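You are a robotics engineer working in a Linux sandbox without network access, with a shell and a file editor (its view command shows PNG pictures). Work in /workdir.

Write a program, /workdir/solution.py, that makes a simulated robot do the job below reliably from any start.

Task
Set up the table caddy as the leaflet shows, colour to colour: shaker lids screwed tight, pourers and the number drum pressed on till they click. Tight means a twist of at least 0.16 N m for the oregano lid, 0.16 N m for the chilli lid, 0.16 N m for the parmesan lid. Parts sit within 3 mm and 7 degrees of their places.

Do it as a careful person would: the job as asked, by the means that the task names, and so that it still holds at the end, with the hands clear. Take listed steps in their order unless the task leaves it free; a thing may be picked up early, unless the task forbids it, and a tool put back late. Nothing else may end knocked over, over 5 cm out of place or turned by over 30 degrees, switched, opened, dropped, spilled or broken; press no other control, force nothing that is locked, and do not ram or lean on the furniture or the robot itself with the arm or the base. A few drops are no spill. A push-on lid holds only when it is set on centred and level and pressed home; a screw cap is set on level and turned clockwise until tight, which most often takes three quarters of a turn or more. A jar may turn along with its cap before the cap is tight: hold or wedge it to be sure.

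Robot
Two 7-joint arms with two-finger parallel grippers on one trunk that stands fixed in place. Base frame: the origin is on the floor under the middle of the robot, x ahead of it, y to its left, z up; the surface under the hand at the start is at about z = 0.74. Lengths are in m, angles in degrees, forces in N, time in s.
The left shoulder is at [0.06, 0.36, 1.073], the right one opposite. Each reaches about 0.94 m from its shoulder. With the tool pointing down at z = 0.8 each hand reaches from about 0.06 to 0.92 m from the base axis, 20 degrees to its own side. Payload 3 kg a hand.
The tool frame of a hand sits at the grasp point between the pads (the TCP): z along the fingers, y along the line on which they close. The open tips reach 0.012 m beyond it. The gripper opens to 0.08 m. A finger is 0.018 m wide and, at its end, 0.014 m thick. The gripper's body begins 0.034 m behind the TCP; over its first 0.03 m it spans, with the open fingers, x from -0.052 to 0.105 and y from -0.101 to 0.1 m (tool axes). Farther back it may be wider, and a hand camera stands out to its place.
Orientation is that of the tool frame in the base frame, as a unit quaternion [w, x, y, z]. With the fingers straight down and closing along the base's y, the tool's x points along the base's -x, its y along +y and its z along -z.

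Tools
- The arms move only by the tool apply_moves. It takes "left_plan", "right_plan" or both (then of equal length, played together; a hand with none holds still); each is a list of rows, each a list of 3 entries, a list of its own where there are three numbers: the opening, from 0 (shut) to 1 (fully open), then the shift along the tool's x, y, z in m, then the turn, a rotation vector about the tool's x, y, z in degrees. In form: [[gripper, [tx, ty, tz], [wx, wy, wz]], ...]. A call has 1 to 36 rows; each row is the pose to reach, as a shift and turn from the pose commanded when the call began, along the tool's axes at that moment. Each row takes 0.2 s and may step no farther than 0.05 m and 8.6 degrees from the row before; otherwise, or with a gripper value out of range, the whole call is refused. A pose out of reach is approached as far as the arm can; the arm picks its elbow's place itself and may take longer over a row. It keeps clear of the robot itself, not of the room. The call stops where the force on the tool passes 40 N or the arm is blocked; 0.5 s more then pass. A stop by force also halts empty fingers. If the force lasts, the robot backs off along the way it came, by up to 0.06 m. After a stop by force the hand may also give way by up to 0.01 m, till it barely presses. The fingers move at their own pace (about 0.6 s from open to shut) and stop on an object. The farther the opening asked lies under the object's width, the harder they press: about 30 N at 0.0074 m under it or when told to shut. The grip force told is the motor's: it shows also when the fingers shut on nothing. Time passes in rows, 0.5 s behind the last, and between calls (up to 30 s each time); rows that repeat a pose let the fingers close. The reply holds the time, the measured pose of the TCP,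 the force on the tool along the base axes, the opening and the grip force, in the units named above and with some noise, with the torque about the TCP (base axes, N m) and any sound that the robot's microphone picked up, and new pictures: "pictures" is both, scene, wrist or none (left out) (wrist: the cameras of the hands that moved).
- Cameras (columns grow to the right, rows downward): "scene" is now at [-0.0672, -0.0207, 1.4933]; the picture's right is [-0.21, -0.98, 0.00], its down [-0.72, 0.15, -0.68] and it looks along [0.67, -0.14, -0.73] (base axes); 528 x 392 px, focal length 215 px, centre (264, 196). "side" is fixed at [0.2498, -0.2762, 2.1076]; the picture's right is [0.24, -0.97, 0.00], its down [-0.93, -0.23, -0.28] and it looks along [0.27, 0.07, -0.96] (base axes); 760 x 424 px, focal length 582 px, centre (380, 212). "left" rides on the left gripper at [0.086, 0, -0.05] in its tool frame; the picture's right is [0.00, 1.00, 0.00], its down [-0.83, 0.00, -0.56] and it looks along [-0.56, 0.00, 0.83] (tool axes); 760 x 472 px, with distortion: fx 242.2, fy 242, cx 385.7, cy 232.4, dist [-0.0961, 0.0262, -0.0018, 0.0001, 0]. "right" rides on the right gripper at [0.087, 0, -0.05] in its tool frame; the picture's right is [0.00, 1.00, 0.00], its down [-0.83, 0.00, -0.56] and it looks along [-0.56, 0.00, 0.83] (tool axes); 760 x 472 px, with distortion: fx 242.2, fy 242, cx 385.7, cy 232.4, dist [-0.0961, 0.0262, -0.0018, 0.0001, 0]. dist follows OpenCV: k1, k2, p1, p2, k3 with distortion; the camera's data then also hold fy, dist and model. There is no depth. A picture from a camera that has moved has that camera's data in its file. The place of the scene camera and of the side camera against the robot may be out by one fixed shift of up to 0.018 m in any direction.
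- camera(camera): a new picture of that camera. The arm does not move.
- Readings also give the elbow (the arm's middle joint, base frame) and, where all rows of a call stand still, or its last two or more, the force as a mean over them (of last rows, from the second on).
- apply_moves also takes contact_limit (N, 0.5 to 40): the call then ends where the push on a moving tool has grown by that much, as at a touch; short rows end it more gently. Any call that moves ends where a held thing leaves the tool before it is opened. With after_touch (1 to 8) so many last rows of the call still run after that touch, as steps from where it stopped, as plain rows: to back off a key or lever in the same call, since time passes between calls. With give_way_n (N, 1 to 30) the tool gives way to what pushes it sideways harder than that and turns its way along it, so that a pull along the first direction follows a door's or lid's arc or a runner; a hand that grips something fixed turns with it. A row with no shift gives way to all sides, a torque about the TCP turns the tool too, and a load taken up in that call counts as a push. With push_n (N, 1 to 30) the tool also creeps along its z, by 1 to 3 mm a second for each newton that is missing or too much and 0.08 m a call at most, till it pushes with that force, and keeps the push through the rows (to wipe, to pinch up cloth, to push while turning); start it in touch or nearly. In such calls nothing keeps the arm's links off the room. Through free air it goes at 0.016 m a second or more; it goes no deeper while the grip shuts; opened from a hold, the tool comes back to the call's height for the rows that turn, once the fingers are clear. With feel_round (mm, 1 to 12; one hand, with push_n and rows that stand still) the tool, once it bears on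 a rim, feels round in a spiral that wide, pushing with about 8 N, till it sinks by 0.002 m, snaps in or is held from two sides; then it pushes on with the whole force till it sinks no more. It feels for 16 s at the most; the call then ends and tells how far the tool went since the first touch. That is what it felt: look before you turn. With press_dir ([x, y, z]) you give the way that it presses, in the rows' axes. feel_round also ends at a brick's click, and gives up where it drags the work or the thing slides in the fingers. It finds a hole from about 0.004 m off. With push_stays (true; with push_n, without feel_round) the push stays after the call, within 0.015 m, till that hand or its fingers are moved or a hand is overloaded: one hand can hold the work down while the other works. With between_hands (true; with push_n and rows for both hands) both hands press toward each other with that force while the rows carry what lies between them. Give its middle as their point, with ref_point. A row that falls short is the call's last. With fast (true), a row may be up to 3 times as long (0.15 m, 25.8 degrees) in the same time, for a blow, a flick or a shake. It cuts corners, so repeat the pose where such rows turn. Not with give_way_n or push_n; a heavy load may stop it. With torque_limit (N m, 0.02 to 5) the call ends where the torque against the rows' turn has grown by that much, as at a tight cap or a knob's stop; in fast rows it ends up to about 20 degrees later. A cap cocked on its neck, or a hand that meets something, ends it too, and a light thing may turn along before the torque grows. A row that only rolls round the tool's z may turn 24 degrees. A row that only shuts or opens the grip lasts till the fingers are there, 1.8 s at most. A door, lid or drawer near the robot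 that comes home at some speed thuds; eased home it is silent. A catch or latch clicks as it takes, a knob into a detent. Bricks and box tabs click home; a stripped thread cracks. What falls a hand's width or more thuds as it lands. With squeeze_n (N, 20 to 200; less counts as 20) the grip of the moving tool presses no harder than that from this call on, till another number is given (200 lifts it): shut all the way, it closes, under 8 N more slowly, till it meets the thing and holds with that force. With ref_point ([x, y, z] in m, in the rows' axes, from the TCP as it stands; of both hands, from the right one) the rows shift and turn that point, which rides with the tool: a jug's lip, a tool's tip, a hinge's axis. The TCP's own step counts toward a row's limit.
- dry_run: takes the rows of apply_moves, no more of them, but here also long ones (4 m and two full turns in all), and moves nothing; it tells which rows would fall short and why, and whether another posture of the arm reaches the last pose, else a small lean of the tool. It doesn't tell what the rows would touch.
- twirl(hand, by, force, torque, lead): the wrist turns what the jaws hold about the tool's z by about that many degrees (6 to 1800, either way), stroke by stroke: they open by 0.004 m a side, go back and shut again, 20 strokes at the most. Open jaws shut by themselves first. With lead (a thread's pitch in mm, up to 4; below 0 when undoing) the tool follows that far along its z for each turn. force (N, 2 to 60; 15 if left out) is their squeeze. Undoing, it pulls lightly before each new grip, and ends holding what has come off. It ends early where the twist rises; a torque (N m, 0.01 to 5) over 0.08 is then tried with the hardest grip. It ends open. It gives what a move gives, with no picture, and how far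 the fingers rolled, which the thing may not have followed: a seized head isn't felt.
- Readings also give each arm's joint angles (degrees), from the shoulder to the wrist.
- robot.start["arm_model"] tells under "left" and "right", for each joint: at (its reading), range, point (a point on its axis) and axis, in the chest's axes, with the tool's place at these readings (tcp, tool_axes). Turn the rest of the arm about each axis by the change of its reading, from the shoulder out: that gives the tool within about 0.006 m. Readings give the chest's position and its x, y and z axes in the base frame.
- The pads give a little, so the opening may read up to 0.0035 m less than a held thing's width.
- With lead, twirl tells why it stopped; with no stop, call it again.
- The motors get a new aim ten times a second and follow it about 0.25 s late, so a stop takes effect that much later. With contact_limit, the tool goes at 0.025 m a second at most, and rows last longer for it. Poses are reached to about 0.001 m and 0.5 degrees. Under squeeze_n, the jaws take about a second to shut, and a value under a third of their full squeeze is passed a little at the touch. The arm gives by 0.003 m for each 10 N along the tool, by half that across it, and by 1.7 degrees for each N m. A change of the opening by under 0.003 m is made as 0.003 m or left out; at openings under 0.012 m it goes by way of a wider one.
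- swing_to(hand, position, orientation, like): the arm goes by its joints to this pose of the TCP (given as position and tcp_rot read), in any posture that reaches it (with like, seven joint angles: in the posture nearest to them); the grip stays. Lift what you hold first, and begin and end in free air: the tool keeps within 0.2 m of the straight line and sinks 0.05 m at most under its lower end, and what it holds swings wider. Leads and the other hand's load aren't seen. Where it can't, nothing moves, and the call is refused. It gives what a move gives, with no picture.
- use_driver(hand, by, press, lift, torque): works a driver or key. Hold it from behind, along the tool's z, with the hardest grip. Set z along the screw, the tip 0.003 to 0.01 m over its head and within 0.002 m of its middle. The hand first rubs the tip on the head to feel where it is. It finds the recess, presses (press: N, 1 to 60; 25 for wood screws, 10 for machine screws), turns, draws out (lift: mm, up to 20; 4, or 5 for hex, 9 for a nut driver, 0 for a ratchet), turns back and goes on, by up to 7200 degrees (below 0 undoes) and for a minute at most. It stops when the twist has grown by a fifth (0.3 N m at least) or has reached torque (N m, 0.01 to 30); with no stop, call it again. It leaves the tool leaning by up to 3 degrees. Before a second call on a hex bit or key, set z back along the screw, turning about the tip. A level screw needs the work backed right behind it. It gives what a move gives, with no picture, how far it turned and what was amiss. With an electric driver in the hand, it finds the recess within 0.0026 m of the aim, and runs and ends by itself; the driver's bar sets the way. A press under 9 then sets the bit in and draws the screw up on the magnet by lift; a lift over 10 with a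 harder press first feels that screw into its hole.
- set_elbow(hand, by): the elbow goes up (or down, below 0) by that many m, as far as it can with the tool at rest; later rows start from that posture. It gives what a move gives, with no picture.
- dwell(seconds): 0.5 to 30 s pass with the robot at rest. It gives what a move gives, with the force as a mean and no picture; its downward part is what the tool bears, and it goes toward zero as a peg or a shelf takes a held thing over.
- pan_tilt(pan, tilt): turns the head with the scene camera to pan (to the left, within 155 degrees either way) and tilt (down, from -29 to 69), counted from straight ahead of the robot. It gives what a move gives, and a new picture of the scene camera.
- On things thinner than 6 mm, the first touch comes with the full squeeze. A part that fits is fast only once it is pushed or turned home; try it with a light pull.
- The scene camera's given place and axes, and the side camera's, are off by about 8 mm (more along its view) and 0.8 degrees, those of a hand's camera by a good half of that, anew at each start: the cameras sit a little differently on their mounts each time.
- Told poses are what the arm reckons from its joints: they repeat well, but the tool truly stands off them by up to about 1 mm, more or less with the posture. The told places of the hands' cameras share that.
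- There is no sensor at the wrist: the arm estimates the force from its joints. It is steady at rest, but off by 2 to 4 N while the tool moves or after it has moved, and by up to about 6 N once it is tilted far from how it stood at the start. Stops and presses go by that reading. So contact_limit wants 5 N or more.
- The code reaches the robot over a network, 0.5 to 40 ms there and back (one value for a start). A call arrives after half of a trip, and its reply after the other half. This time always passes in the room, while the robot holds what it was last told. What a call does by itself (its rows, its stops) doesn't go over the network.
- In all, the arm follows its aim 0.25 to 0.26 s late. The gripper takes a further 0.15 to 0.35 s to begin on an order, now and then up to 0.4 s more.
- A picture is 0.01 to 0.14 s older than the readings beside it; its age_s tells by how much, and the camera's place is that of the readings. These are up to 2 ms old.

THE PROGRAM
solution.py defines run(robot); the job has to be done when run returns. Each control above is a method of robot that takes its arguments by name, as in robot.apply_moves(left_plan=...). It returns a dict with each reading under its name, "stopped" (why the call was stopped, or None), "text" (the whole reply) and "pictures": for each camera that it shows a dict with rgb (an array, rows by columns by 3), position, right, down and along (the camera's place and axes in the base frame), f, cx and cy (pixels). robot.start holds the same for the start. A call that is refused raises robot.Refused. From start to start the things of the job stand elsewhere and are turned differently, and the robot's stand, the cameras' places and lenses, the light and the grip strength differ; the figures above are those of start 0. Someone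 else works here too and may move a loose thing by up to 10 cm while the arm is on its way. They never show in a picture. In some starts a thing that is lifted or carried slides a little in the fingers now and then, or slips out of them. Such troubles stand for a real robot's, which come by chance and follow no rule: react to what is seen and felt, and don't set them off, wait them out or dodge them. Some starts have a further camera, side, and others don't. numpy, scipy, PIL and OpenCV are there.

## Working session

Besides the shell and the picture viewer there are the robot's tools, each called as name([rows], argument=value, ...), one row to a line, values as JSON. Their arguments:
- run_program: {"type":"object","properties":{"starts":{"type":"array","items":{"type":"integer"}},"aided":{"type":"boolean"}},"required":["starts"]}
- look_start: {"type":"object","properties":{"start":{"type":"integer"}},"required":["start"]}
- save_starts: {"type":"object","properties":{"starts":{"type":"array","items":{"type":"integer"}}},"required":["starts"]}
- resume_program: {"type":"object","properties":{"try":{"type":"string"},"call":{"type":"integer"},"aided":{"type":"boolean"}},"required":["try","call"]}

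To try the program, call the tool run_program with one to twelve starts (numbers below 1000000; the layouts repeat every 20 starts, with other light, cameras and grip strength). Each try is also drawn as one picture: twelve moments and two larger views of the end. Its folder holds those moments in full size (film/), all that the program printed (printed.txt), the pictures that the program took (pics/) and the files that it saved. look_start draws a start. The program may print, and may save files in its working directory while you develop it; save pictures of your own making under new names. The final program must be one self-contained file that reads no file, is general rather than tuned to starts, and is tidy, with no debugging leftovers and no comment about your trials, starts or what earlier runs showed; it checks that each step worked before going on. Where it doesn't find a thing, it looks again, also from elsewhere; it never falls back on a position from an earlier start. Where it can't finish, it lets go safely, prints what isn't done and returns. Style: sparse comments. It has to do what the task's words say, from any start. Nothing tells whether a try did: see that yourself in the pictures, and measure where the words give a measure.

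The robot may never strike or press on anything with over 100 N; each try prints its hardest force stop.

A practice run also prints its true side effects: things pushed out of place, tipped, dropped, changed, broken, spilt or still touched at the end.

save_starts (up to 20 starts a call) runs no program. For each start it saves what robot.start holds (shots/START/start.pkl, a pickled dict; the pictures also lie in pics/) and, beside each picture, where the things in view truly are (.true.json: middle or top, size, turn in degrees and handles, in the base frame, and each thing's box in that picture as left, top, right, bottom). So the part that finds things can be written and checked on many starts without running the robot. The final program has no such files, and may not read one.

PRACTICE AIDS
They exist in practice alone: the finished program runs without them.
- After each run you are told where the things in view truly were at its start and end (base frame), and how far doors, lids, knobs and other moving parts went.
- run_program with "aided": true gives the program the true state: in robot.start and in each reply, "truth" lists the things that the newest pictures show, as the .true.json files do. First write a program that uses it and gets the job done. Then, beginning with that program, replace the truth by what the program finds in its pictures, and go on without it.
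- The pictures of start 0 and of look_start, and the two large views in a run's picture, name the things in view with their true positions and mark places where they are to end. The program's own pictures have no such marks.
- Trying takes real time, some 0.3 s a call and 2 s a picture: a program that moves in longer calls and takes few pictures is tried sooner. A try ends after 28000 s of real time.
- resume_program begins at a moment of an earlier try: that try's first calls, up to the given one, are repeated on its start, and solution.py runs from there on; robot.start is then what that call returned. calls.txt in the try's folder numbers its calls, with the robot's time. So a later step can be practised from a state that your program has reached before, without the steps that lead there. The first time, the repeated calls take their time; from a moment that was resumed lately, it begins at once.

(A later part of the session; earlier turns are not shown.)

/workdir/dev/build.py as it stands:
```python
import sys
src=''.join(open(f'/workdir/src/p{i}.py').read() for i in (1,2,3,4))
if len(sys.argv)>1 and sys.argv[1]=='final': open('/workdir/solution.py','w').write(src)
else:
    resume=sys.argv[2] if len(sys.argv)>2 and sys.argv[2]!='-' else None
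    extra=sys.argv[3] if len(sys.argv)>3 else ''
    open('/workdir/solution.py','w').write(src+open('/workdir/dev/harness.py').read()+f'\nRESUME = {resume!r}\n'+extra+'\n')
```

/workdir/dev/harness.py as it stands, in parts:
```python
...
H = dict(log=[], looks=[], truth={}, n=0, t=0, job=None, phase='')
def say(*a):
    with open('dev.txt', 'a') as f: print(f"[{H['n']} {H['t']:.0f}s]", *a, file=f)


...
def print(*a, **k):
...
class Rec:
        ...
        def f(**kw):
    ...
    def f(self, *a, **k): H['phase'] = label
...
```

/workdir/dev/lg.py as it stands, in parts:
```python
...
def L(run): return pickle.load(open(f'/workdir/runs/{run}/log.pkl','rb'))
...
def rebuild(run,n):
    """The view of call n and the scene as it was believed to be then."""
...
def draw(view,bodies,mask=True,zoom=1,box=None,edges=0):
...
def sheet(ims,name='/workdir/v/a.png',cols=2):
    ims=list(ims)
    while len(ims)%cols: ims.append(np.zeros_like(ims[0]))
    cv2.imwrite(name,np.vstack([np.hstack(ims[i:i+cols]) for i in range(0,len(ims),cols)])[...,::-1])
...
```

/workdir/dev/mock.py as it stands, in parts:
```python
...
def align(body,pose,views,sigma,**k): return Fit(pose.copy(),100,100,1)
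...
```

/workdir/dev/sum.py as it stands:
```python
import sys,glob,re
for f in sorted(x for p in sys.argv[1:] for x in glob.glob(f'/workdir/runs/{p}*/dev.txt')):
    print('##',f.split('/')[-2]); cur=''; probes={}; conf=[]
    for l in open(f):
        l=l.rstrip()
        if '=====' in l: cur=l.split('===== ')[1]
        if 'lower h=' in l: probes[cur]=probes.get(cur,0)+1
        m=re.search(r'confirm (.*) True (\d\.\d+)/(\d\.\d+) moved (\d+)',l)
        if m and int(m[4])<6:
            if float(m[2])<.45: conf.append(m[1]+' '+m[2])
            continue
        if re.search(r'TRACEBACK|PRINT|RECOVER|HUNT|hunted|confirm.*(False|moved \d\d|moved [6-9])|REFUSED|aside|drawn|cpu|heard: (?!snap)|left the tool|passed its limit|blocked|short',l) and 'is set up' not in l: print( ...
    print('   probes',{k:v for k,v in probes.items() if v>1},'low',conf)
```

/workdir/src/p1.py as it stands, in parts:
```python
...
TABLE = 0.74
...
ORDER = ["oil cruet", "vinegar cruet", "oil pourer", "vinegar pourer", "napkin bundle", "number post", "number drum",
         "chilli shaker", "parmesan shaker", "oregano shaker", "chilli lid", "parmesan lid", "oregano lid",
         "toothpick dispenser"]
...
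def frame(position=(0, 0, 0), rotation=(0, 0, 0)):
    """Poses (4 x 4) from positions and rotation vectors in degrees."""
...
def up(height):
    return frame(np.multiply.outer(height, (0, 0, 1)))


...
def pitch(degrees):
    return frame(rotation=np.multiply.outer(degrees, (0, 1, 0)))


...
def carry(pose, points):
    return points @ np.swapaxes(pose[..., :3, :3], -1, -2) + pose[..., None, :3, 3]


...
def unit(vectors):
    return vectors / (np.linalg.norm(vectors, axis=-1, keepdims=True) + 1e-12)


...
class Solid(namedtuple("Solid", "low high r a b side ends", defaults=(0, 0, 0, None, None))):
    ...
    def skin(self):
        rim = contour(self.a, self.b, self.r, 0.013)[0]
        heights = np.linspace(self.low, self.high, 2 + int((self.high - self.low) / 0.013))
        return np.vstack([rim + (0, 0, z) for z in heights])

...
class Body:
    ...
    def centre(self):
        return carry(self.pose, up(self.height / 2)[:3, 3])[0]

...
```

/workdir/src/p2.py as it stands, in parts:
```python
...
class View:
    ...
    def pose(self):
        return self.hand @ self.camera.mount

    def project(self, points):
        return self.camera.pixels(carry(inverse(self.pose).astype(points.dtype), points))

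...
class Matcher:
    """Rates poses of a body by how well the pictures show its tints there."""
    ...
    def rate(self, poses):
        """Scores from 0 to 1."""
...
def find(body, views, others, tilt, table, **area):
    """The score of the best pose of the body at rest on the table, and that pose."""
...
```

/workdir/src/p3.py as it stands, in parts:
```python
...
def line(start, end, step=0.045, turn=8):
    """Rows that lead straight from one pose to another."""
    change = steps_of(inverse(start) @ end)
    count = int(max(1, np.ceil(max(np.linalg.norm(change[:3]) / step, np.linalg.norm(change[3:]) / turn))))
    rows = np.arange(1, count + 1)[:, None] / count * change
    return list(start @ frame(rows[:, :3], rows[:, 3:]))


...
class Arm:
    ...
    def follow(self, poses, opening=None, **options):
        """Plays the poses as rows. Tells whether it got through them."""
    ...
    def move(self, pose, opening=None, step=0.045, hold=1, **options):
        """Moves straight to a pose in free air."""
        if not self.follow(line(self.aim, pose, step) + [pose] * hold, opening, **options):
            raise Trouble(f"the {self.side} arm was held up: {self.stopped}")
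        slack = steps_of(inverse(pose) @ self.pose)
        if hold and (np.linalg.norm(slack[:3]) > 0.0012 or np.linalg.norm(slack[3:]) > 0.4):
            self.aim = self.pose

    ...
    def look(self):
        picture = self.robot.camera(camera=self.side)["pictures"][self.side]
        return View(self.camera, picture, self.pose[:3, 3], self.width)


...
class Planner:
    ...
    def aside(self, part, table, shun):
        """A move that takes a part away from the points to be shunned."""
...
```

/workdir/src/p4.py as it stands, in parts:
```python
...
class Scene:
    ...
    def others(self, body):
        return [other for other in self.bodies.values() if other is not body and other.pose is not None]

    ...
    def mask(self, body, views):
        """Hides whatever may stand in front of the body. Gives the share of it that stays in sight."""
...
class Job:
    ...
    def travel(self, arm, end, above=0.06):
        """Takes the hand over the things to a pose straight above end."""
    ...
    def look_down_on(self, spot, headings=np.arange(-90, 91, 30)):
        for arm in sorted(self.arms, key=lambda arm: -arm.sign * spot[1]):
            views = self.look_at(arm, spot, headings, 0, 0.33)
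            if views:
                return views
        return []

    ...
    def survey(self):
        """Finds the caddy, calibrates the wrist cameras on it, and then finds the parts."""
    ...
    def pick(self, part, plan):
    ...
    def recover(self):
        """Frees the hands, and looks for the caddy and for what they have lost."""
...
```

```bash
cd /workdir; python3 dev/sum.py 021; grep -n -A22 "===== toothpick" runs/021_start30/dev.txt | cut -c1-220 | head -40
```

```text
## 021_start25
   [72 110s]  aside chilli shaker
   [156 228s]    confirm number post False 0.30/0.30 moved 0 [ 0.4 -0.5  0. ] tilt 90.0/90
   [156 228s] HUNT number post
   [159 231s]  hunted [0.2 0.5 0. ] tilt 90.0/90
   [164 236s]    confirm number post False 0.24/0.24 moved 0 [ 0.5 -0.3  0. ] tilt 90.0/90
   [491 725s] cpu 33
   probes {'oil pourer': 2, 'toothpick dispenser': 3} low []
## 021_start27
   [100 150s]    confirm vinegar pourer True 0.06/0.73 moved 44 [ 0.2 -0.3 -0. ] tilt 90.0/91
   [458 658s] cpu 33
   probes {} low []
## 021_start29
   [244 330s] REFUSED swing_to it found no way there; nothing moved
   [245 332s] REFUSED swing_to it found no way there; nothing moved
   [460 678s] cpu 28
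   probes {} low []
## 021_start30
   [87 123s]    confirm oil pourer True 0.05/0.64 moved 54 [17.6 -5.7 -3.5] tilt 111.0/90
   [90 127s]    confirm oil pourer True 0.42/0.81 moved 17 [0.8 0.2 0. ] tilt 90.0/90
   [109 151s]  aside napkin bundle
   [480 678s]    > swing_to heard: thud | stopped (right hand): the held thing left the tool; the commanded pose is now the measured one
   [480 678s] PRINT toothpick dispenser: the right arm was held up: stopped (right hand): the held thing left the tool; the commanded pose is now the measured one
   [480 678s] RECOVER
   [481 681s] HUNT toothpick dispenser
   [504 718s]  hunted [ 395.1 -212.    20. ] tilt 0.0/90
   [506 720s] PRINT toothpick dispenser: no way to take it to its place
   [506 720s] RECOVER
   [508 723s] PRINT toothpick dispenser: no way to take it to its place
   [508 723s] RECOVER
   [510 725s] PRINT toothpick dispenser: no way to take it to its place
   [510 725s] RECOVER
   [512 727s] PRINT toothpick dispenser: no way to take it to its place
   [512 727s] RECOVER
   [514 729s] PRINT toothpick dispenser: no way to take it to its place
   [514 729s] RECOVER
   [516 732s] PRINT toothpick dispenser: no way to take it to its place
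   [516 732s] RECOVER
   [518 736s] PRINT toothpick dispenser: no way to take it to its place
   [518 736s] RECOVER
   [521 744s] PRINT Not done: toothpick dispenser
   [521 744s] cpu 38
   probes {'oil cruet': 3, 'vinegar pourer': 2} low []
## 021_start32
   [34 47s] HUNT parmesan shaker
   [37 74s]  hunted [7.  3.2 0. ] tilt 0.0/0
   [40 82s]    confirm parmesan shaker True 0.82/0.82 moved 8 [ 0.2 -0.1  0. ] tilt 0.0/0
   [151 215s] REFUSED swing_to it found no way there; nothing moved
   [473 688s] cpu 34
   probes {'number post': 2} low ['oregano shaker 0.42']
## 021_start33
   [492 718s] cpu 31
   probes {'vinegar cruet': 2, 'oil pourer': 3, 'number post': 2} low []
238:[468 662s] ===== toothpick dispenser
239-[468 662s]  pick toothpick dispenser right cost 0.5 lean 10>10 head -0>33
240-[471 668s]    confirm toothpick dispenser True 0.75/0.75 moved 1 [ 1.1 -0.4  0. ] tilt 0.0/0
241-[474 671s]    confirm toothpick dispenser True 0.81/0.81 moved 0 [1.4 0.  0. ] tilt 0.0/0
242-[477 675s]   closed w=0.0313 [ 1.4 -0.1  0. ] tilt 0.0/0
243-[478 675s]   grasp [ 1.4 -0.2  0. ] tilt 0.2/0 seen 0.74/70 [ 0.5 -0.2 -2.   0.   0.7 -0. ]
244-[480 678s]    > swing_to heard: thud | stopped (right hand): the held thing left the tool; the commanded pose is now the measured one
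245-[480 678s] PRINT toothpick dispenser: the right arm was held up: stopped (right hand): the held thing left the tool; the commanded pose is now the measured one
246-[480 678s] RECOVER
247-[481 681s] HUNT toothpick dispenser
248-[504 718s]  hunted [ 395.1 -212.    20. ] tilt 0.0/90
249:[506 720s] ===== toothpick dispenser
250-[506 720s] PRINT toothpick dispenser: no way to take it to its place
251-[506 720s] RECOVER
252:[508 723s] ===== toothpick dispenser
253-[508 723s] PRINT toothpick dispenser: no way to take it to its place
254-[508 723s] RECOVER
255:[510 725s] ===== toothpick dispenser
256-[510 725s] PRINT toothpick dispenser: no way to take it to its place
257-[510 725s] RECOVER
258:[512 727s] ===== toothpick dispenser
259-[512 727s] PRINT toothpick dispenser: no way to take it to its place
260-[512 727s] RECOVER
261:[514 729s] ===== toothpick dispenser
262-[514 729s] PRINT toothpick dispenser: no way to take it to its place
263-[514 729s] RECOVER
264:[516 732s] ===== toothpick dispenser
265-[516 732s] PRINT toothpick dispenser: no way to take it to its place
266-[516 732s] RECOVER
267:[518 736s] ===== toothpick dispenser
268-[518 736s] PRINT toothpick dispenser: no way to take it to its place
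269-[518 736s] RECOVER
270-[521 744s] PRINT Not done: toothpick dispenser
271-[521 744s] cpu 38
```

```bash
cd /workdir; python3 dev/lg.py 021_start30 476 484 toothpick | cut -c1-250; python3 - <<'E'
exec(open('/workdir/dev/lg.py').read())
run='021_start30'
ks=[k['n'] for k in L(run)['looks'] if k['n']>477][:4]; print(ks)
ims=[]
for n in ks:
    v,sc,k=rebuild(run,n); ims.append(draw(v,[],False,1))
sheet(ims,cols=2)
E
```

```text
476 apply_moves right 1 rows last 0.00 [0. 0. 0.] [ 0. -0.  0.] {} -> [ 0.731 -0.326  0.794] lean 10 head -0 w 0.0313 F [0.4, 1.4, 0.9] q [  3.  41.   0. 106.  -1.  24.   4.] 
        toothpick dispenser [0.73, -0.326, 0.776] yaw 108.0 tilt 0
477 apply_moves right 2 rows last 0.00 [0. 0. 0.] [ 0. -0.  0.] {} -> [ 0.731 -0.326  0.794] lean 10 head -0 w 0.0313 F [0.5, 1.7, 0.9] q [  3.  41.   0. 106.  -1.  24.   4.] 
        toothpick dispenser [0.73, -0.326, 0.776] yaw 108.0 tilt 0
478 camera right 
        toothpick dispenser [0.73, -0.326, 0.776] yaw 108.0 tilt 0
479 apply_moves right 4 rows last 0.00 [-0.03   0.    -0.168] [ 0. -0.  0.] {} -> [ 0.731 -0.326  0.963] lean 10 head -0 w 0.0313 F [-0.9, 1.7, 0.9] q [  3.  23.   0. 106.  -1.  41.   4.] 
        toothpick dispenser [0.73, -0.326, 0.945] yaw 108.0 tilt 0
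480 swing_to right  -> [ 0.656 -0.129  0.967] lean 10 head 21 w 0.0 F [-1.7, 4.4, 1.5] q [ 23.  18.  -2. 114.   1.  38.  -0.] stopped (right hand): the held thing lef
        toothpick dispenser [0.669, -0.201, 0.757] yaw 9.0 tilt 88
481 apply_moves right 1 rows last 0.57 [0. 0. 0.] [ 0. -0.  0.] {} -> [ 0.656 -0.132  0.967] lean 10 head 20 w 0.046 F [0.7, 1.0, -0.1] q [ 23.  18.  -2. 114.   0.  38.   0.] 
        toothpick dispenser [0.674, -0.2, 0.756] yaw -6.0 tilt 90
482 swing_to right  -> [ 0.618 -0.194  0.965] lean 0 head 60 w 0.046 F [0.4, 1.7, 0.4] q [ 15.  13.   2. 118.  -0.  48. -44.] 
        toothpick dispenser [0.674, -0.2, 0.756] yaw -6.0 tilt 90
483 camera right 
        toothpick dispenser [0.674, -0.2, 0.756] yaw -6.0 tilt 90
484 swing_to right  -> [ 0.626 -0.229  0.965] lean 0 head 60 w 0.046 F [0.6, 2.1, 1.1] q [ 12.  13.   0. 119.   0.  48. -47.] 
        toothpick dispenser [0.674, -0.2, 0.756] yaw -6.0 tilt 90
[478, 483, 485, 488]
```

View /workdir/v/a.png

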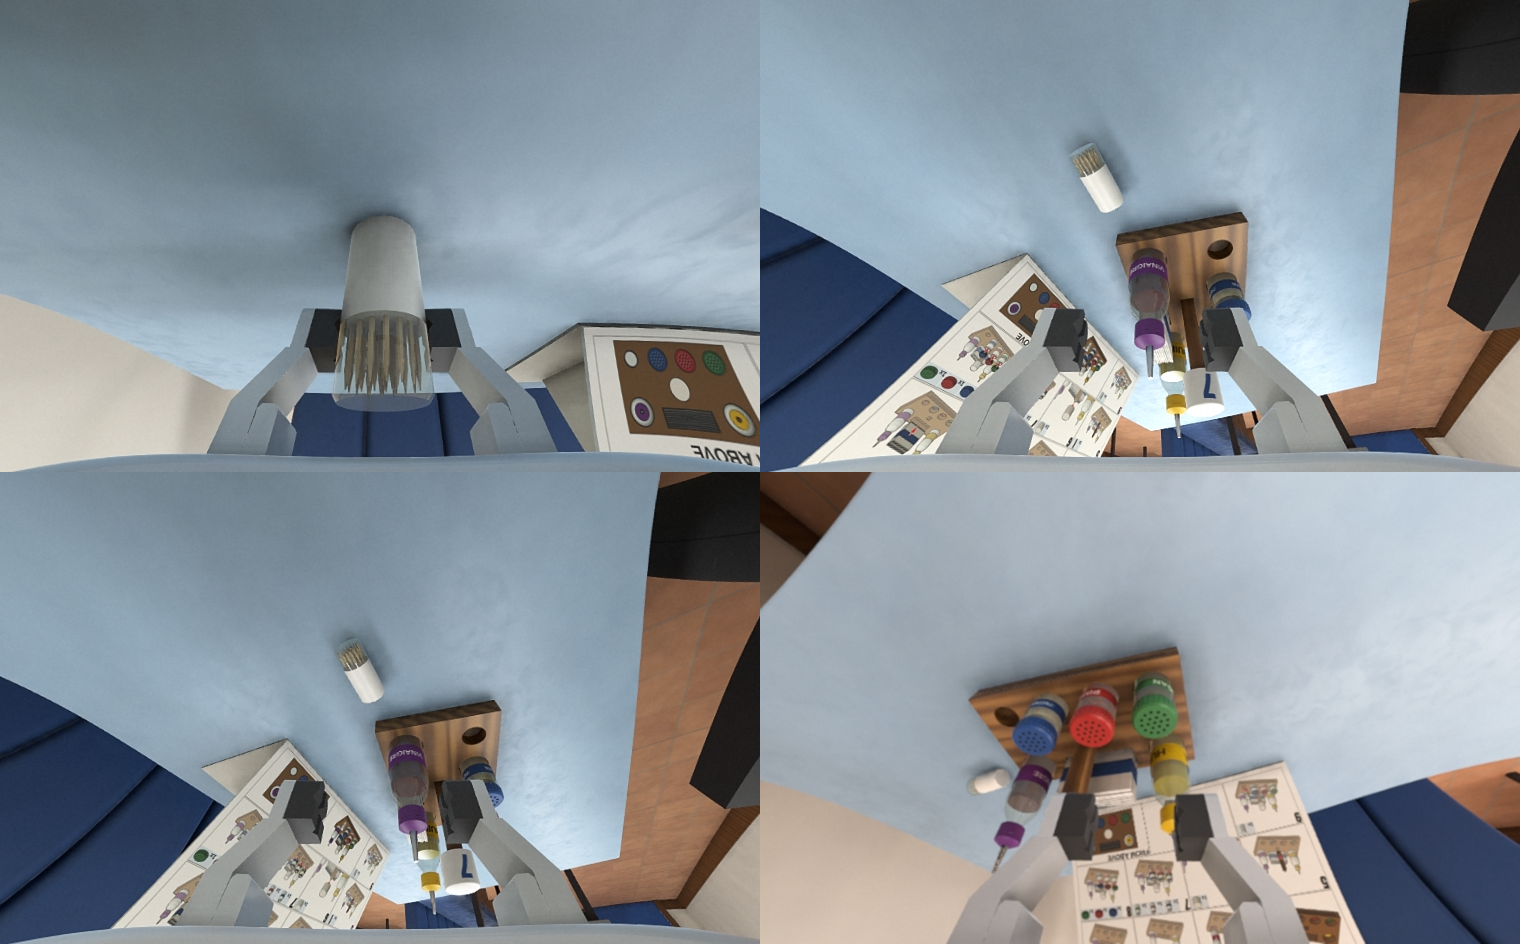

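```bash
cd /workdir; cat > dev/x_drop.py <<'E'
def drop_all(self):
    self.survey(); sc = self.scene
    for name in ORDER[::-1]:
        part = sc.parts[name]
        for _ in range(3):
            try:
                plan = self.planner.aside(part, sc.table, np.vstack([carry(sc.caddy.pose, sc.caddy.key.skin()), part.centre()]))
                self.pick(part, plan); arm = plan.arm
                self.travel(arm, plan.end, 0.15)
                H['phase'] = 'drop ' + name
                way = unit((plan.end.pose - plan.start.pose)[:3, 3] * (1, 1, 0))
                arm.move(frame(-0.06 * way) @ arm.aim)
                arm.load = arm.grasp = None
                arm.follow(line(arm.aim, frame(0.09 * way) @ arm.aim, 0.03), part.width + 0.014)
                self.robot.dwell(seconds=1.0); arm.look()
                t = H['truth'][name]; say('DROPPED', name, t['centre'], t['yaw'], t['tilt'], 'from', arm.pose[:3, 3] * 100)
                c = np.r_[t['centre'][:2], TABLE]; part.pose = None
                H['phase'] = 'seen ' + name
                for hs in (np.arange(-30, 31, 30), np.array([-90, 90, -120, 120])): self.look_down_on(c, hs)
                t = H['truth'][name]; say('RESTS', name, t['centre'], t['yaw'], t['tilt'])
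                part.pose = frame(np.r_[t['centre'][:2], TABLE]); part.placed = True
                if t['tilt'] > 45: part.pose = frame(t['centre'], (0, 0, t['yaw'])) @ pitch(90) @ up(-part.height / 2)
                break
            except Outdated: pass
            except Trouble as e:
                say('trouble', name, e); self.recover()
Job.run = drop_all
E
python3 dev/build.py dev - "$(cat dev/x_drop.py)"
```

```text
(no output)
```

run_program(starts=[32,33,29], aided=true)

```text
start 32: the program ran to its end; ended at 408 s after 313 calls; force stops 0; side effects: caddy vinegar was dropped, not set down; caddy parmesan was dropped, not set down; caddy napkins was dropped, not set down; caddy oregano was dropped, not set down; caddy chilli was dropped, not set down; caddy oil was dropped, not set down; picture: runs/022_start32/film.png
truly, at the start (base frame, m): table caddy middle [0.55, 0.05, 0.753], turned -90.0 degrees; oil cruet middle [0.746, 0.278, 0.805], turned 28.0 degrees; vinegar cruet middle [0.712, -0.073, 0.805], turned -147.0 degrees; oregano shaker middle [0.539, 0.25, 0.778], turned -113.0 degrees; chilli shaker middle [0.69, 0.191, 0.778], turned 108.0 degrees; parmesan shaker middle [0.711, 0.051, 0.778], turned 24.0 degrees; toothpick dispenser middle [0.414, -0.146, 0.776], turned -14.0 degrees; napkin bundle middle [0.503, -0.165, 0.782], turned 77.0 degrees; number post middle [0.38, 0.128, 0.75], turned 69.0 degrees; oil pourer middle [0.548, 0.387, 0.755], turned 176.0 degrees; vinegar pourer middle [0.711, -0.153, 0.755], turned -135.0 degrees; oregano lid middle [0.656, -0.328, 0.748], turned -99.0 degrees; chilli lid middle [0.349, -0.246, 0.748], turned 133.0 degrees; parmesan lid middle [0.602, -0.172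, 0.748], turned -162.0 degrees; number drum middle [0.661, 0.3, 0.76], turned 27.0 degrees; leaflet middle [0.872, -0.002, 0.873], turned -86.0 degrees
truly, at the end (base frame, m): table caddy middle [0.55, 0.05, 0.753], turned -90.0 degrees; oil cruet middle [0.749, 0.437, 0.805], turned 48.0 degrees; vinegar cruet middle [0.567, -0.26, 0.805], turned -167.0 degrees; oregano shaker middle [0.638, 0.362, 0.762], turned -24.0 degrees; chilli shaker middle [0.669, 0.487, 0.778], turned 138.0 degrees; parmesan shaker middle [0.741, 0.365, 0.762], turned -3.0 degrees; toothpick dispenser middle [0.523, -0.446, 0.756], turned -101.0 degrees; napkin bundle middle [0.747, -0.359, 0.782], turned 44.0 degrees; number post middle [0.403, 0.308, 0.75], turned -174.0 degrees; oil pourer middle [0.448, 0.51, 0.754], turned 90.0 degrees; vinegar pourer middle [0.6, -0.21, 0.751], turned 34.0 degrees; oregano lid middle [0.655, -0.467, 0.748], turned -106.0 degrees; chilli lid middle [0.479, -0.295, 0.748], turned 93.0 degrees; parmesan lid middle [0.626, -0.316, 0.748], turned -169.0 degrees; number drum middle [0.341, -0.191, 0.76], turned -31.0 degrees
Not done: oil cruet, vinegar cruet, oil pourer, vinegar pourer, napkin bundle, number post, number drum, chilli shaker, parmesan shaker, oregano shaker, chilli lid, parmesan lid, oregano lid, toothpick dispenser

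start 33: the program ran to its end; ended at 271 s after 199 calls; force stops 0; side effects: caddy oregano was dropped, not set down; caddy chilli was dropped, not set down; caddy parmesan was dropped, not set down; picture: runs/022_start33/film.png
truly, at the start (base frame, m): table caddy middle [0.595, -0.018, 0.753], turned -163.0 degrees; oil cruet middle [0.578, 0.208, 0.805], turned -126.0 degrees; vinegar cruet middle [0.354, -0.31, 0.805], turned -106.0 degrees; oregano shaker middle [0.397, 0.33, 0.778], turned 83.0 degrees; chilli shaker middle [0.554, 0.368, 0.778], turned 66.0 degrees; parmesan shaker middle [0.481, 0.203, 0.778], turned 79.0 degrees; toothpick dispenser middle [0.398, -0.057, 0.776], turned 77.0 degrees; napkin bundle middle [0.47, -0.252, 0.782], turned -30.0 degrees; number post middle [0.405, 0.071, 0.75], turned 91.0 degrees; oil pourer middle [0.666, 0.167, 0.755], turned -128.0 degrees; vinegar pourer middle [0.732, -0.219, 0.755], turned 145.0 degrees; oregano lid middle [0.485, -0.437, 0.748], turned -57.0 degrees; chilli lid middle [0.625, -0.264, 0.748], turned 178.0 degrees; parmesan lid middle [0.378, -0.17, 0.748], turned 175.0 degrees; number drum middle [0.347, 0.145, 0.76], turned -125.0 degrees
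truly, at the end (base frame, m): table caddy middle [0.595, -0.018, 0.753], turned -163.0 degrees; oil cruet middle [0.578, 0.208, 0.805], turned -126.0 degrees; vinegar cruet middle [0.354, -0.31, 0.805], turned -106.0 degrees; oregano shaker middle [0.647, 0.479, 0.778], turned 124.0 degrees; chilli shaker middle [0.664, 0.264, 0.778], turned 65.0 degrees; parmesan shaker middle [0.542, 0.43, 0.778], turned 109.0 degrees; toothpick dispenser middle [0.708, 0.322, 0.776], turned 127.0 degrees; napkin bundle middle [0.47, -0.252, 0.782], turned -30.0 degrees; number post middle [0.405, 0.071, 0.75], turned 91.0 degrees; oil pourer middle [0.666, 0.167, 0.755], turned -128.0 degrees; vinegar pourer middle [0.732, -0.219, 0.755], turned 145.0 degrees; oregano lid middle [0.634, -0.422, 0.748], turned -57.0 degrees; chilli lid middle [0.7, -0.512, 0.748], turned 158.0 degrees; parmesan lid middle [0.46, 0.502, 0.748], turned 155.0 degrees; number drum middle [0.425, 0.27, 0.76], turned -125.0 degrees
Stopped: no clear route
right arm: no clear route
Not done: oil cruet, vinegar cruet, oil pourer, vinegar pourer, napkin bundle, number post, number drum, chilli shaker, parmesan shaker, oregano shaker, chilli lid, parmesan lid, oregano lid, toothpick dispenser

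start 29: the program ran to its end; ended at 370 s after 282 calls; force stops 0; side effects: caddy vinegar was dropped, not set down; caddy oregano was dropped, not set down; caddy parmesan was dropped, not set down; caddy oil was dropped, not set down; caddy napkins was dropped, not set down; caddy chilli was dropped, not set down; picture: runs/022_start29/film.png
truly, at the start (base frame, m): table caddy middle [0.674, 0.044, 0.753], turned -178.0 degrees; oil cruet middle [0.729, 0.208, 0.805], turned 73.0 degrees; vinegar cruet middle [0.819, -0.145, 0.805], turned -151.0 degrees; oregano shaker middle [0.466, -0.054, 0.778], turned -110.0 degrees; chilli shaker middle [0.677, 0.442, 0.778], turned -51.0 degrees; parmesan shaker middle [0.562, 0.295, 0.778], turned 33.0 degrees; toothpick dispenser middle [0.736, -0.152, 0.776], turned -113.0 degrees; napkin bundle middle [0.681, -0.135, 0.782], turned -87.0 degrees; number post middle [0.465, 0.097, 0.75], turned 74.0 degrees; oil pourer middle [0.484, 0.236, 0.755], turned -114.0 degrees; vinegar pourer middle [0.504, -0.224, 0.755], turned 119.0 degrees; oregano lid middle [0.458, -0.142, 0.748], turned 68.0 degrees; chilli lid middle [0.733, -0.233, 0.748], turned -18.0 degrees; parmesan lid middle [0.659, -0.233, 0.748], turned -180.0 degrees; number drum middle [0.445, 0.339, 0.76], turned 41.0 degrees
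truly, at the end (base frame, m): table caddy middle [0.674, 0.044, 0.753], turned -178.0 degrees; oil cruet middle [0.746, 0.34, 0.805], turned 84.0 degrees; vinegar cruet middle [0.518, 0.265, 0.805], turned -111.0 degrees; oregano shaker middle [0.586, -0.197, 0.778], turned -130.0 degrees; chilli shaker middle [0.629, 0.344, 0.778], turned -60.0 degrees; parmesan shaker middle [0.533, 0.449, 0.778], turned 53.0 degrees; toothpick dispenser middle [0.738, -0.382, 0.756], turned -161.0 degrees; napkin bundle middle [0.724, -0.265, 0.782], turned -90.0 degrees; number post middle [0.465, 0.097, 0.75], turned 74.0 degrees; oil pourer middle [0.497, 0.397, 0.754], turned 1.0 degrees; vinegar pourer middle [0.504, -0.224, 0.755], turned 119.0 degrees; oregano lid middle [0.599, -0.303, 0.748], turned 58.0 degrees; chilli lid middle [0.752, -0.498, 0.748], turned -38.0 degrees; parmesan lid middle [0.593, -0.481, 0.748], turned 169.0 degrees; number drum middle [0.685, 0.48, 0.76], turned 63.0 degrees
Not done: oil cruet, vinegar cruet, oil pourer, vinegar pourer, napkin bundle, number post, number drum, chilli shaker, parmesan shaker, oregano shaker, chilli lid, parmesan lid, oregano lid, toothpick dispenser
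```

```bash
cd /workdir; for s in 32 33 29; do grep -E "DROPPED|trouble|PRINT|TRACE|HUNT|held|blocked" runs/022_start$s/dev.txt | cut -c1-200; echo; done; python3 dev/lg.py 022_start33 190 200 | cut -c1-250
```

```text
[50 83s] DROPPED toothpick dispenser [0.523, -0.446, 0.756] -101.0 90 from [ 58.4 -48.8  96.4]
[69 106s] DROPPED oregano lid [0.655, -0.467, 0.748] -106.0 0 from [ 67.3 -51.   92.5]
[88 126s] DROPPED parmesan lid [0.626, -0.316, 0.748] -169.0 0 from [ 63.6 -34.9  92.5]
[107 149s] DROPPED chilli lid [0.479, -0.295, 0.748] 93.0 0 from [ 51.8 -31.1  92.6]
[127 174s] DROPPED oregano shaker [0.638, 0.362, 0.762] -24.0 90 from [70.7 48.4 97.9]
[146 194s] DROPPED parmesan shaker [0.741, 0.365, 0.762] -3.0 90 from [75.2 50.9 97.9]
[165 216s] DROPPED chilli shaker [0.669, 0.487, 0.778] 138.0 0 from [66.8 51.  97.8]
[184 239s] DROPPED number drum [0.341, -0.191, 0.76] -31.0 0 from [ 33.4 -20.5  93.6]
[206 267s] DROPPED number post [0.403, 0.308, 0.75] -174.0 90 from [45.9 33.1 92.8]
[226 295s] DROPPED napkin bundle [0.747, -0.359, 0.782] 44.0 0 from [ 77.3 -37.9  98.5]
[246 320s] DROPPED vinegar pourer [0.6, -0.21, 0.751] 34.0 111 from [ 54.5 -25.4  92.7]
[266 349s] DROPPED oil pourer [0.448, 0.51, 0.754] 90.0 93 from [40.7 49.7 92.5]
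[286 370s] DROPPED vinegar cruet [0.567, -0.26, 0.805] -167.0 0 from [ 53.2 -30.3 103.4]
[308 400s] DROPPED oil cruet [0.749, 0.437, 0.805] 48.0 0 from [ 75.   49.  103.4]
[313 408s] PRINT Not done: oil cruet, vinegar cruet, oil pourer, vinegar pourer, napkin bundle, number post, number drum, chilli shaker, parmesan shaker, oregano shaker, chilli lid, parmesan lid, oreg

[49 78s] DROPPED toothpick dispenser [0.708, 0.322, 0.776] 127.0 0 from [72.9 34.4 96.5]
[69 103s] DROPPED oregano lid [0.634, -0.422, 0.748] -57.0 0 from [ 68.  -41.7  92.6]
[89 130s] DROPPED parmesan lid [0.46, 0.502, 0.748] 155.0 0 from [45.4 51.  92.6]
[109 154s] DROPPED chilli lid [0.7, -0.512, 0.748] 158.0 0 from [ 69.8 -52.9  92.6]
[129 181s] DROPPED oregano shaker [0.647, 0.479, 0.778] 124.0 0 from [67.5 49.5 97.2]
[160 223s] DROPPED parmesan shaker [0.542, 0.43, 0.778] 109.0 0 from [56.  48.9 97.8]
[179 245s] DROPPED chilli shaker [0.664, 0.264, 0.778] 65.0 0 from [69.2 23.9 97.9]
[199 271s] DROPPED number drum [0.425, 0.27, 0.76] -125.0 0 from [44.5 30.5 93.6]
[199 271s] trouble number drum no clear route
[199 271s] PRINT Stopped: no clear route
[199 271s] PRINT right arm: no clear route
[199 271s] PRINT Not done: oil cruet, vinegar cruet, oil pourer, vinegar pourer, napkin bundle, number post, number drum, chilli shaker, parmesan shaker, oregano shaker, chilli lid, parmesan lid, oreg

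[50 85s] DROPPED toothpick dispenser [0.738, -0.382, 0.756] -161.0 90 from [ 75.1 -46.9  96.4]
[69 108s] DROPPED oregano lid [0.599, -0.303, 0.748] 58.0 0 from [ 63.  -34.3  92.6]
[88 130s] DROPPED parmesan lid [0.593, -0.481, 0.748] 169.0 0 from [ 58.1 -50.9  92.7]
[107 153s] DROPPED chilli lid [0.752, -0.498, 0.748] -38.0 0 from [ 75.1 -53.   92.6]
[126 174s] DROPPED oregano shaker [0.586, -0.197, 0.778] -130.0 0 from [ 60.9 -22.3  97.8]
[146 202s] DROPPED parmesan shaker [0.533, 0.449, 0.778] 53.0 0 from [52.4 48.9 97.8]
[165 224s] DROPPED chilli shaker [0.629, 0.344, 0.778] -60.0 0 from [59.8 27.3 97.8]
[184 246s] DROPPED number drum [0.685, 0.48, 0.76] 63.0 0 from [71.7 49.5 93.5]
[188 252s] trouble number post the number post is in the way
[190 254s] trouble number post the number post is in the way
[192 255s] trouble number post the number post is in the way
[210 279s] DROPPED napkin bundle [0.724, -0.265, 0.782] -90.0 0 from [ 74.  -30.9  98.7]
[214 283s] trouble vinegar pourer the vinegar pourer is in the way
[217 290s] trouble vinegar pourer the vinegar pourer is in the way
[219 292s] trouble vinegar pourer the vinegar pourer is in the way
[236 310s] DROPPED oil pourer [0.497, 0.397, 0.754] 1.0 93 from [46.6 42.9 92.7]
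[256 334s] DROPPED vinegar cruet [0.518, 0.265, 0.805] -111.0 0 from [ 49.3  30.4 103.4]
[277 363s] DROPPED oil cruet [0.746, 0.34, 0.805] 84.0 0 from [ 75.4  39.  103.4]
[282 370s] PRINT Not done: oil cruet, vinegar cruet, oil pourer, vinegar pourer, napkin bundle, number post, number drum, chilli shaker, parmesan shaker, oregano shaker, chilli lid, parmesan lid, oreg

190 apply_moves right 8 rows last 0.70 [ 0.004 -0.     0.034] [ 0. -0. -0.] {'contact_limit': 12} -> [0.346 0.145 0.766] lean 10 head 90 w 0.0558 F [-2.5, 0.9, 1.5] q [ 56.  35.   5. 124.  11.  13. -41.] 
191 apply_moves right 1 rows last 0.00 [-0.  0.  0.] [ 0. -0. -0.] {} -> [0.346 0.145 0.766] lean 10 head 90 w 0.0405 F [-2.5, 0.9, 1.5] q [ 56.  35.   5. 124.  11.  13. -41.] 
192 apply_moves right 2 rows last 0.00 [-0.  0.  0.] [ 0. -0. -0.] {} -> [0.346 0.145 0.766] lean 10 head 90 w 0.0405 F [-2.5, 0.9, 1.5] q [ 56.  35.   5. 124.  11.  13. -41.] 
193 camera right 
194 apply_moves right 4 rows last 0.00 [-0.03   0.    -0.168] [ 0. -0. -0.] {} -> [0.346 0.145 0.936] lean 10 head 90 w 0.0405 F [-1.9, 1.8, 0.0] q [ 58.  12.   2. 126.   9.  33. -37.] 
195 swing_to right  -> [0.43  0.28  0.936] lean 10 head 90 w 0.0405 F [-2.2, 0.7, 0.6] q [ 57.  37.   2.  87.   5.  48. -34.] 
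196 apply_moves right 3 rows last 0.00 [ 0.05   0.032 -0.009] [ 0. -0. -0.] {} -> [0.398 0.229 0.936] lean 10 head 90 w 0.0405 F [-1.3, 1.1, -0.1] q [ 56.  27.   3. 104.   6.  41. -35.] 
197 apply_moves right 3 rows last 0.70 [-0.075 -0.048  0.013] [ 0. -0. -0.] {} -> [0.446 0.305 0.936] lean 10 head 90 w 0.0558 F [-1.4, 1.0, -0.6] q [ 57.  44.   3.  76.   4.  52. -34.] 
198 dwell right  -> [0.446 0.305 0.936] lean 10 head 90 w 0.0558 F [-1.8, 0.8, -1.2] q [ 57.  44.   3.  76.   4.  52. -34.] 
199 camera right 
```

```bash
cd /workdir; cat > /tmp/a3.py <<'E'
exec(open('/workdir/dev/lg.py').read())
ims=[]
for run in ('022_start32','022_start29','022_start33'):
    looks=L(run)['looks']
    for name in ORDER:
        ks=[k for k in looks if k['phase']=='seen '+name]
        if not ks: continue
        vs=[rebuild(run,k['n']) for k in ks]; sc=vs[-1][1]; p=sc.parts[name]; t=ks[-1]['truth'][name]; views=[v[0] for v in vs]
        out=[]
        for n in (1,2):
            r={tilt:find(p,views[:n],sc.others(p),tilt,sc.table) for tilt in sorted({*p.tilts,0,90})}
            out.append(' '.join(f"{k}:{s:.2f}"+(f"({np.linalg.norm(carry(q,up(p.height/2)[:3,3])[0]-t['centre'])*1e3:.0f})" if q is not None else '') for k,(s,q) in r.items()))
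            if n==1 and t['tilt']>45 and p.kind not in('pourer','post'):
                p.pose=r[90][1]; v=views[0]; c=v.project(np.array([t['centre']]))[0].astype(int); x0=int(np.clip(c[0]-60,0,640)); y0=int(np.clip(c[1]-50,0,372)); ims.append(draw(v,[p],False,4,(x0,y0,x0+120,y0+100)))
        print(run,name,t['tilt'],' || '.join(out))
sheet(ims,cols=4)
E
python3 /tmp/a3.py
```

```text
022_start32 oil cruet 0 0:0.79(1) 90:0.30(51) || 0:0.83(1) 90:0.26(41)
022_start32 vinegar cruet 0 0:0.67(1) 90:0.25(50) || 0:0.69(0) 90:0.30(44)
022_start32 oil pourer 93 0:0.57(20) 90:0.68(3) 111:0.69(4) || 0:0.53(21) 90:0.76(1) 111:0.61(5)
022_start32 vinegar pourer 111 0:0.39(20) 90:0.68(4) 111:0.70(1) || 0:0.49(20) 90:0.67(5) 111:0.73(1)
022_start32 napkin bundle 0 0:0.27(35) 90:0.15(48) || 0:0.83(1) 90:0.25(28)
022_start32 number post 90 0:0.43(382) 90:0.63(2) || 0:0.40(334) 90:0.61(1)
022_start32 number drum 0 0:0.87(0) 90:0.76(2) || 0:0.75(1) 90:0.60(1)
022_start32 chilli shaker 0 0:0.51(1) 90:0.36(26) || 0:0.57(0) 90:0.32(16)
022_start32 parmesan shaker 90 0:0.17(18) 90:0.67(1) || 0:0.23(21) 90:0.67(3)
022_start32 oregano shaker 90 0:0.26(23) 90:0.56(3) || 0:0.22(21) 90:0.55(3)
022_start32 chilli lid 0 0:0.81(1) 90:0.66(19) || 0:0.85(1) 90:0.57(19)
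022_start32 parmesan lid 0 0:0.75(3) 90:0.59(19) || 0:0.82(1) 90:0.51(19)
022_start32 oregano lid 0 0:0.77(1) 90:0.56(18) || 0:0.86(1) 90:0.56(19)
022_start32 toothpick dispenser 90 0:0.32(23) 90:0.71(2) || 0:0.28(24) 90:0.83(0)
022_start29 oil cruet 0 0:0.80(0) 90:0.38(52) || 0:0.82(0) 90:0.25(51)
022_start29 vinegar cruet 0 0:0.66(1) 90:0.28(51) || 0:0.68(1) 90:0.23(43)
022_start29 oil pourer 93 0:0.54(21) 90:0.72(2) 111:0.64(5) || 0:0.58(19) 90:0.71(2) 111:0.66(6)
022_start29 napkin bundle 0 0:0.91(1) 90:0.39(28) || 0:0.93(1) 90:0.23(27)
022_start29 number drum 0 0:0.67(1) 90:0.62(3) || 0:0.76(0) 90:0.60(4)
022_start29 chilli shaker 0 0:0.64(1) 90:0.42(29) || 0:0.68(1) 90:0.31(29)
022_start29 parmesan shaker 0 0:0.00 90:0.24(44) || 0:0.60(1) 90:0.23(16)
022_start29 oregano shaker 0 0:0.59(0) 90:0.24(16) || 0:0.59(0) 90:0.17(17)
022_start29 chilli lid 0 0:0.82(2) 90:0.65(19) || 0:0.84(1) 90:0.52(19)
022_start29 parmesan lid 0 0:0.91(0) 90:0.65(18) || 0:0.80(1) 90:0.47(20)
022_start29 oregano lid 0 0:0.81(1) 90:0.70(19) || 0:0.86(1) 90:0.53(19)
022_start29 toothpick dispenser 90 0:0.39(376) 90:0.82(1) || 0:0.36(27) 90:0.77(1)
022_start33 chilli shaker 0 0:0.54(1) 90:0.39(28) || 0:0.62(1) 90:0.35(16)
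022_start33 parmesan shaker 0 0:0.73(2) 90:0.33(492) || 0:0.76(1) 90:0.38(510)
022_start33 oregano shaker 0 0:0.54(1) 90:0.22(21) || 0:0.57(1) 90:0.18(16)
022_start33 chilli lid 0 0:0.79(2) 90:0.63(19) || 0:0.81(1) 90:0.55(19)
022_start33 parmesan lid 0 0:0.83(1) 90:0.67(19) || 0:0.83(1) 90:0.51(18)
022_start33 oregano lid 0 0:0.80(2) 90:0.62(19) || 0:0.84(1) 90:0.52(19)
022_start33 toothpick dispenser 0 0:0.74(2) 90:0.61(21) || 0:0.79(2) 90:0.35(21)
```

View /workdir/v/a.png

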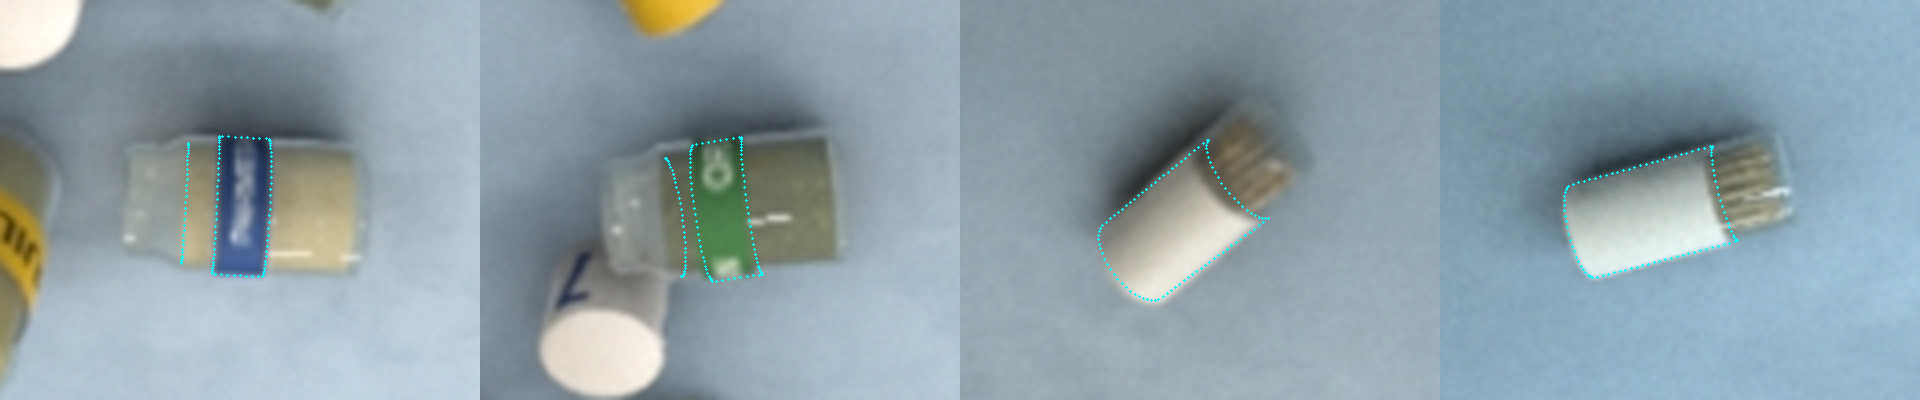

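```bash
cd /workdir; cat > /tmp/a4.py <<'E'
exec(open('/workdir/dev/lg.py').read())
R={}
for run in sorted(x for x in os.listdir('/workdir/runs') if x[:3] in('020','021')):
    looks=L(run)['looks']; ks=[k for k in looks if k['phase'][:5]=='scre2']
    for k in ks[:3]:
        v,sc,_=rebuild(run,k['n'])
        for p in sc.parts.values():
            if p.placed:
                s=sc.mask(p,[v]); f=align(p,p.pose,[v],(0.002,0.002,0.002,0,0,0),reaches=(4,2)); r=Matcher(p,[v]).rate(f.pose[None])[0]
                R.setdefault(p.kind,[]).append((s,f.traced,f.share,r,np.linalg.norm((f.pose-p.pose)[:3,3])*1e3))
for k,a in R.items():
    a=np.array(a); b=a[a[:,1]>25]
    print(k,len(a),len(b),*[f"{n} {np.percentile(b[:,i],[0,10,50,100]).round(2)}" for i,n in enumerate(('sight','traced','share','rate','off')) if len(b)])
E
python3 /tmp/a4.py
```

```text
bundle 36 36 sight [0.38 0.5  0.62 1.  ] traced [144.  160.5 203.  304. ] share [0.42 0.72 0.9  0.98] rate [0.41 0.54 0.73 0.89] off [0.34 0.43 1.42 2.47]
lid 72 72 sight [0.31 0.69 1.   1.  ] traced [29. 61. 85. 86.] share [0.   0.42 0.58 0.95] rate [0.23 0.71 0.9  0.99] off [0.   0.47 1.12 2.75]
cruet 72 58 sight [0.19 0.54 0.92 1.  ] traced [29.  47.8 92.  96. ] share [0.17 0.28 0.59 0.83] rate [0.43 0.53 0.82 0.92] off [0.27 0.53 1.13 2.46]
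shaker 108 103 sight [0.15 0.27 0.46 1.  ] traced [ 26.   34.2  67.  111. ] share [0.   0.03 0.34 0.7 ] rate [0.29 0.37 0.54 0.8 ] off [0.   0.03 0.49 1.56]
pourer 66 53 sight [0.38 0.38 0.96 1.  ] traced [28.  30.2 58.  64. ] share [0.09 0.5  0.67 1.  ] rate [0.14 0.21 0.59 0.88] off [0.08 0.61 1.03 2.34]
post 33 33 sight [0.   0.25 0.38 0.5 ] traced [ 79.   88.6 109.  130. ] share [0.04 0.17 0.25 0.81] rate [0.61 0.61 0.62 0.62] off [0.08 0.26 0.74 2.24]
drum 33 33 sight [0.73 0.82 0.96 1.  ] traced [ 68.   76.2  87.  106. ] share [0.17 0.29 0.51 0.72] rate [0.75 0.81 0.91 0.94] off [0.3  0.7  1.11 2.64]
```

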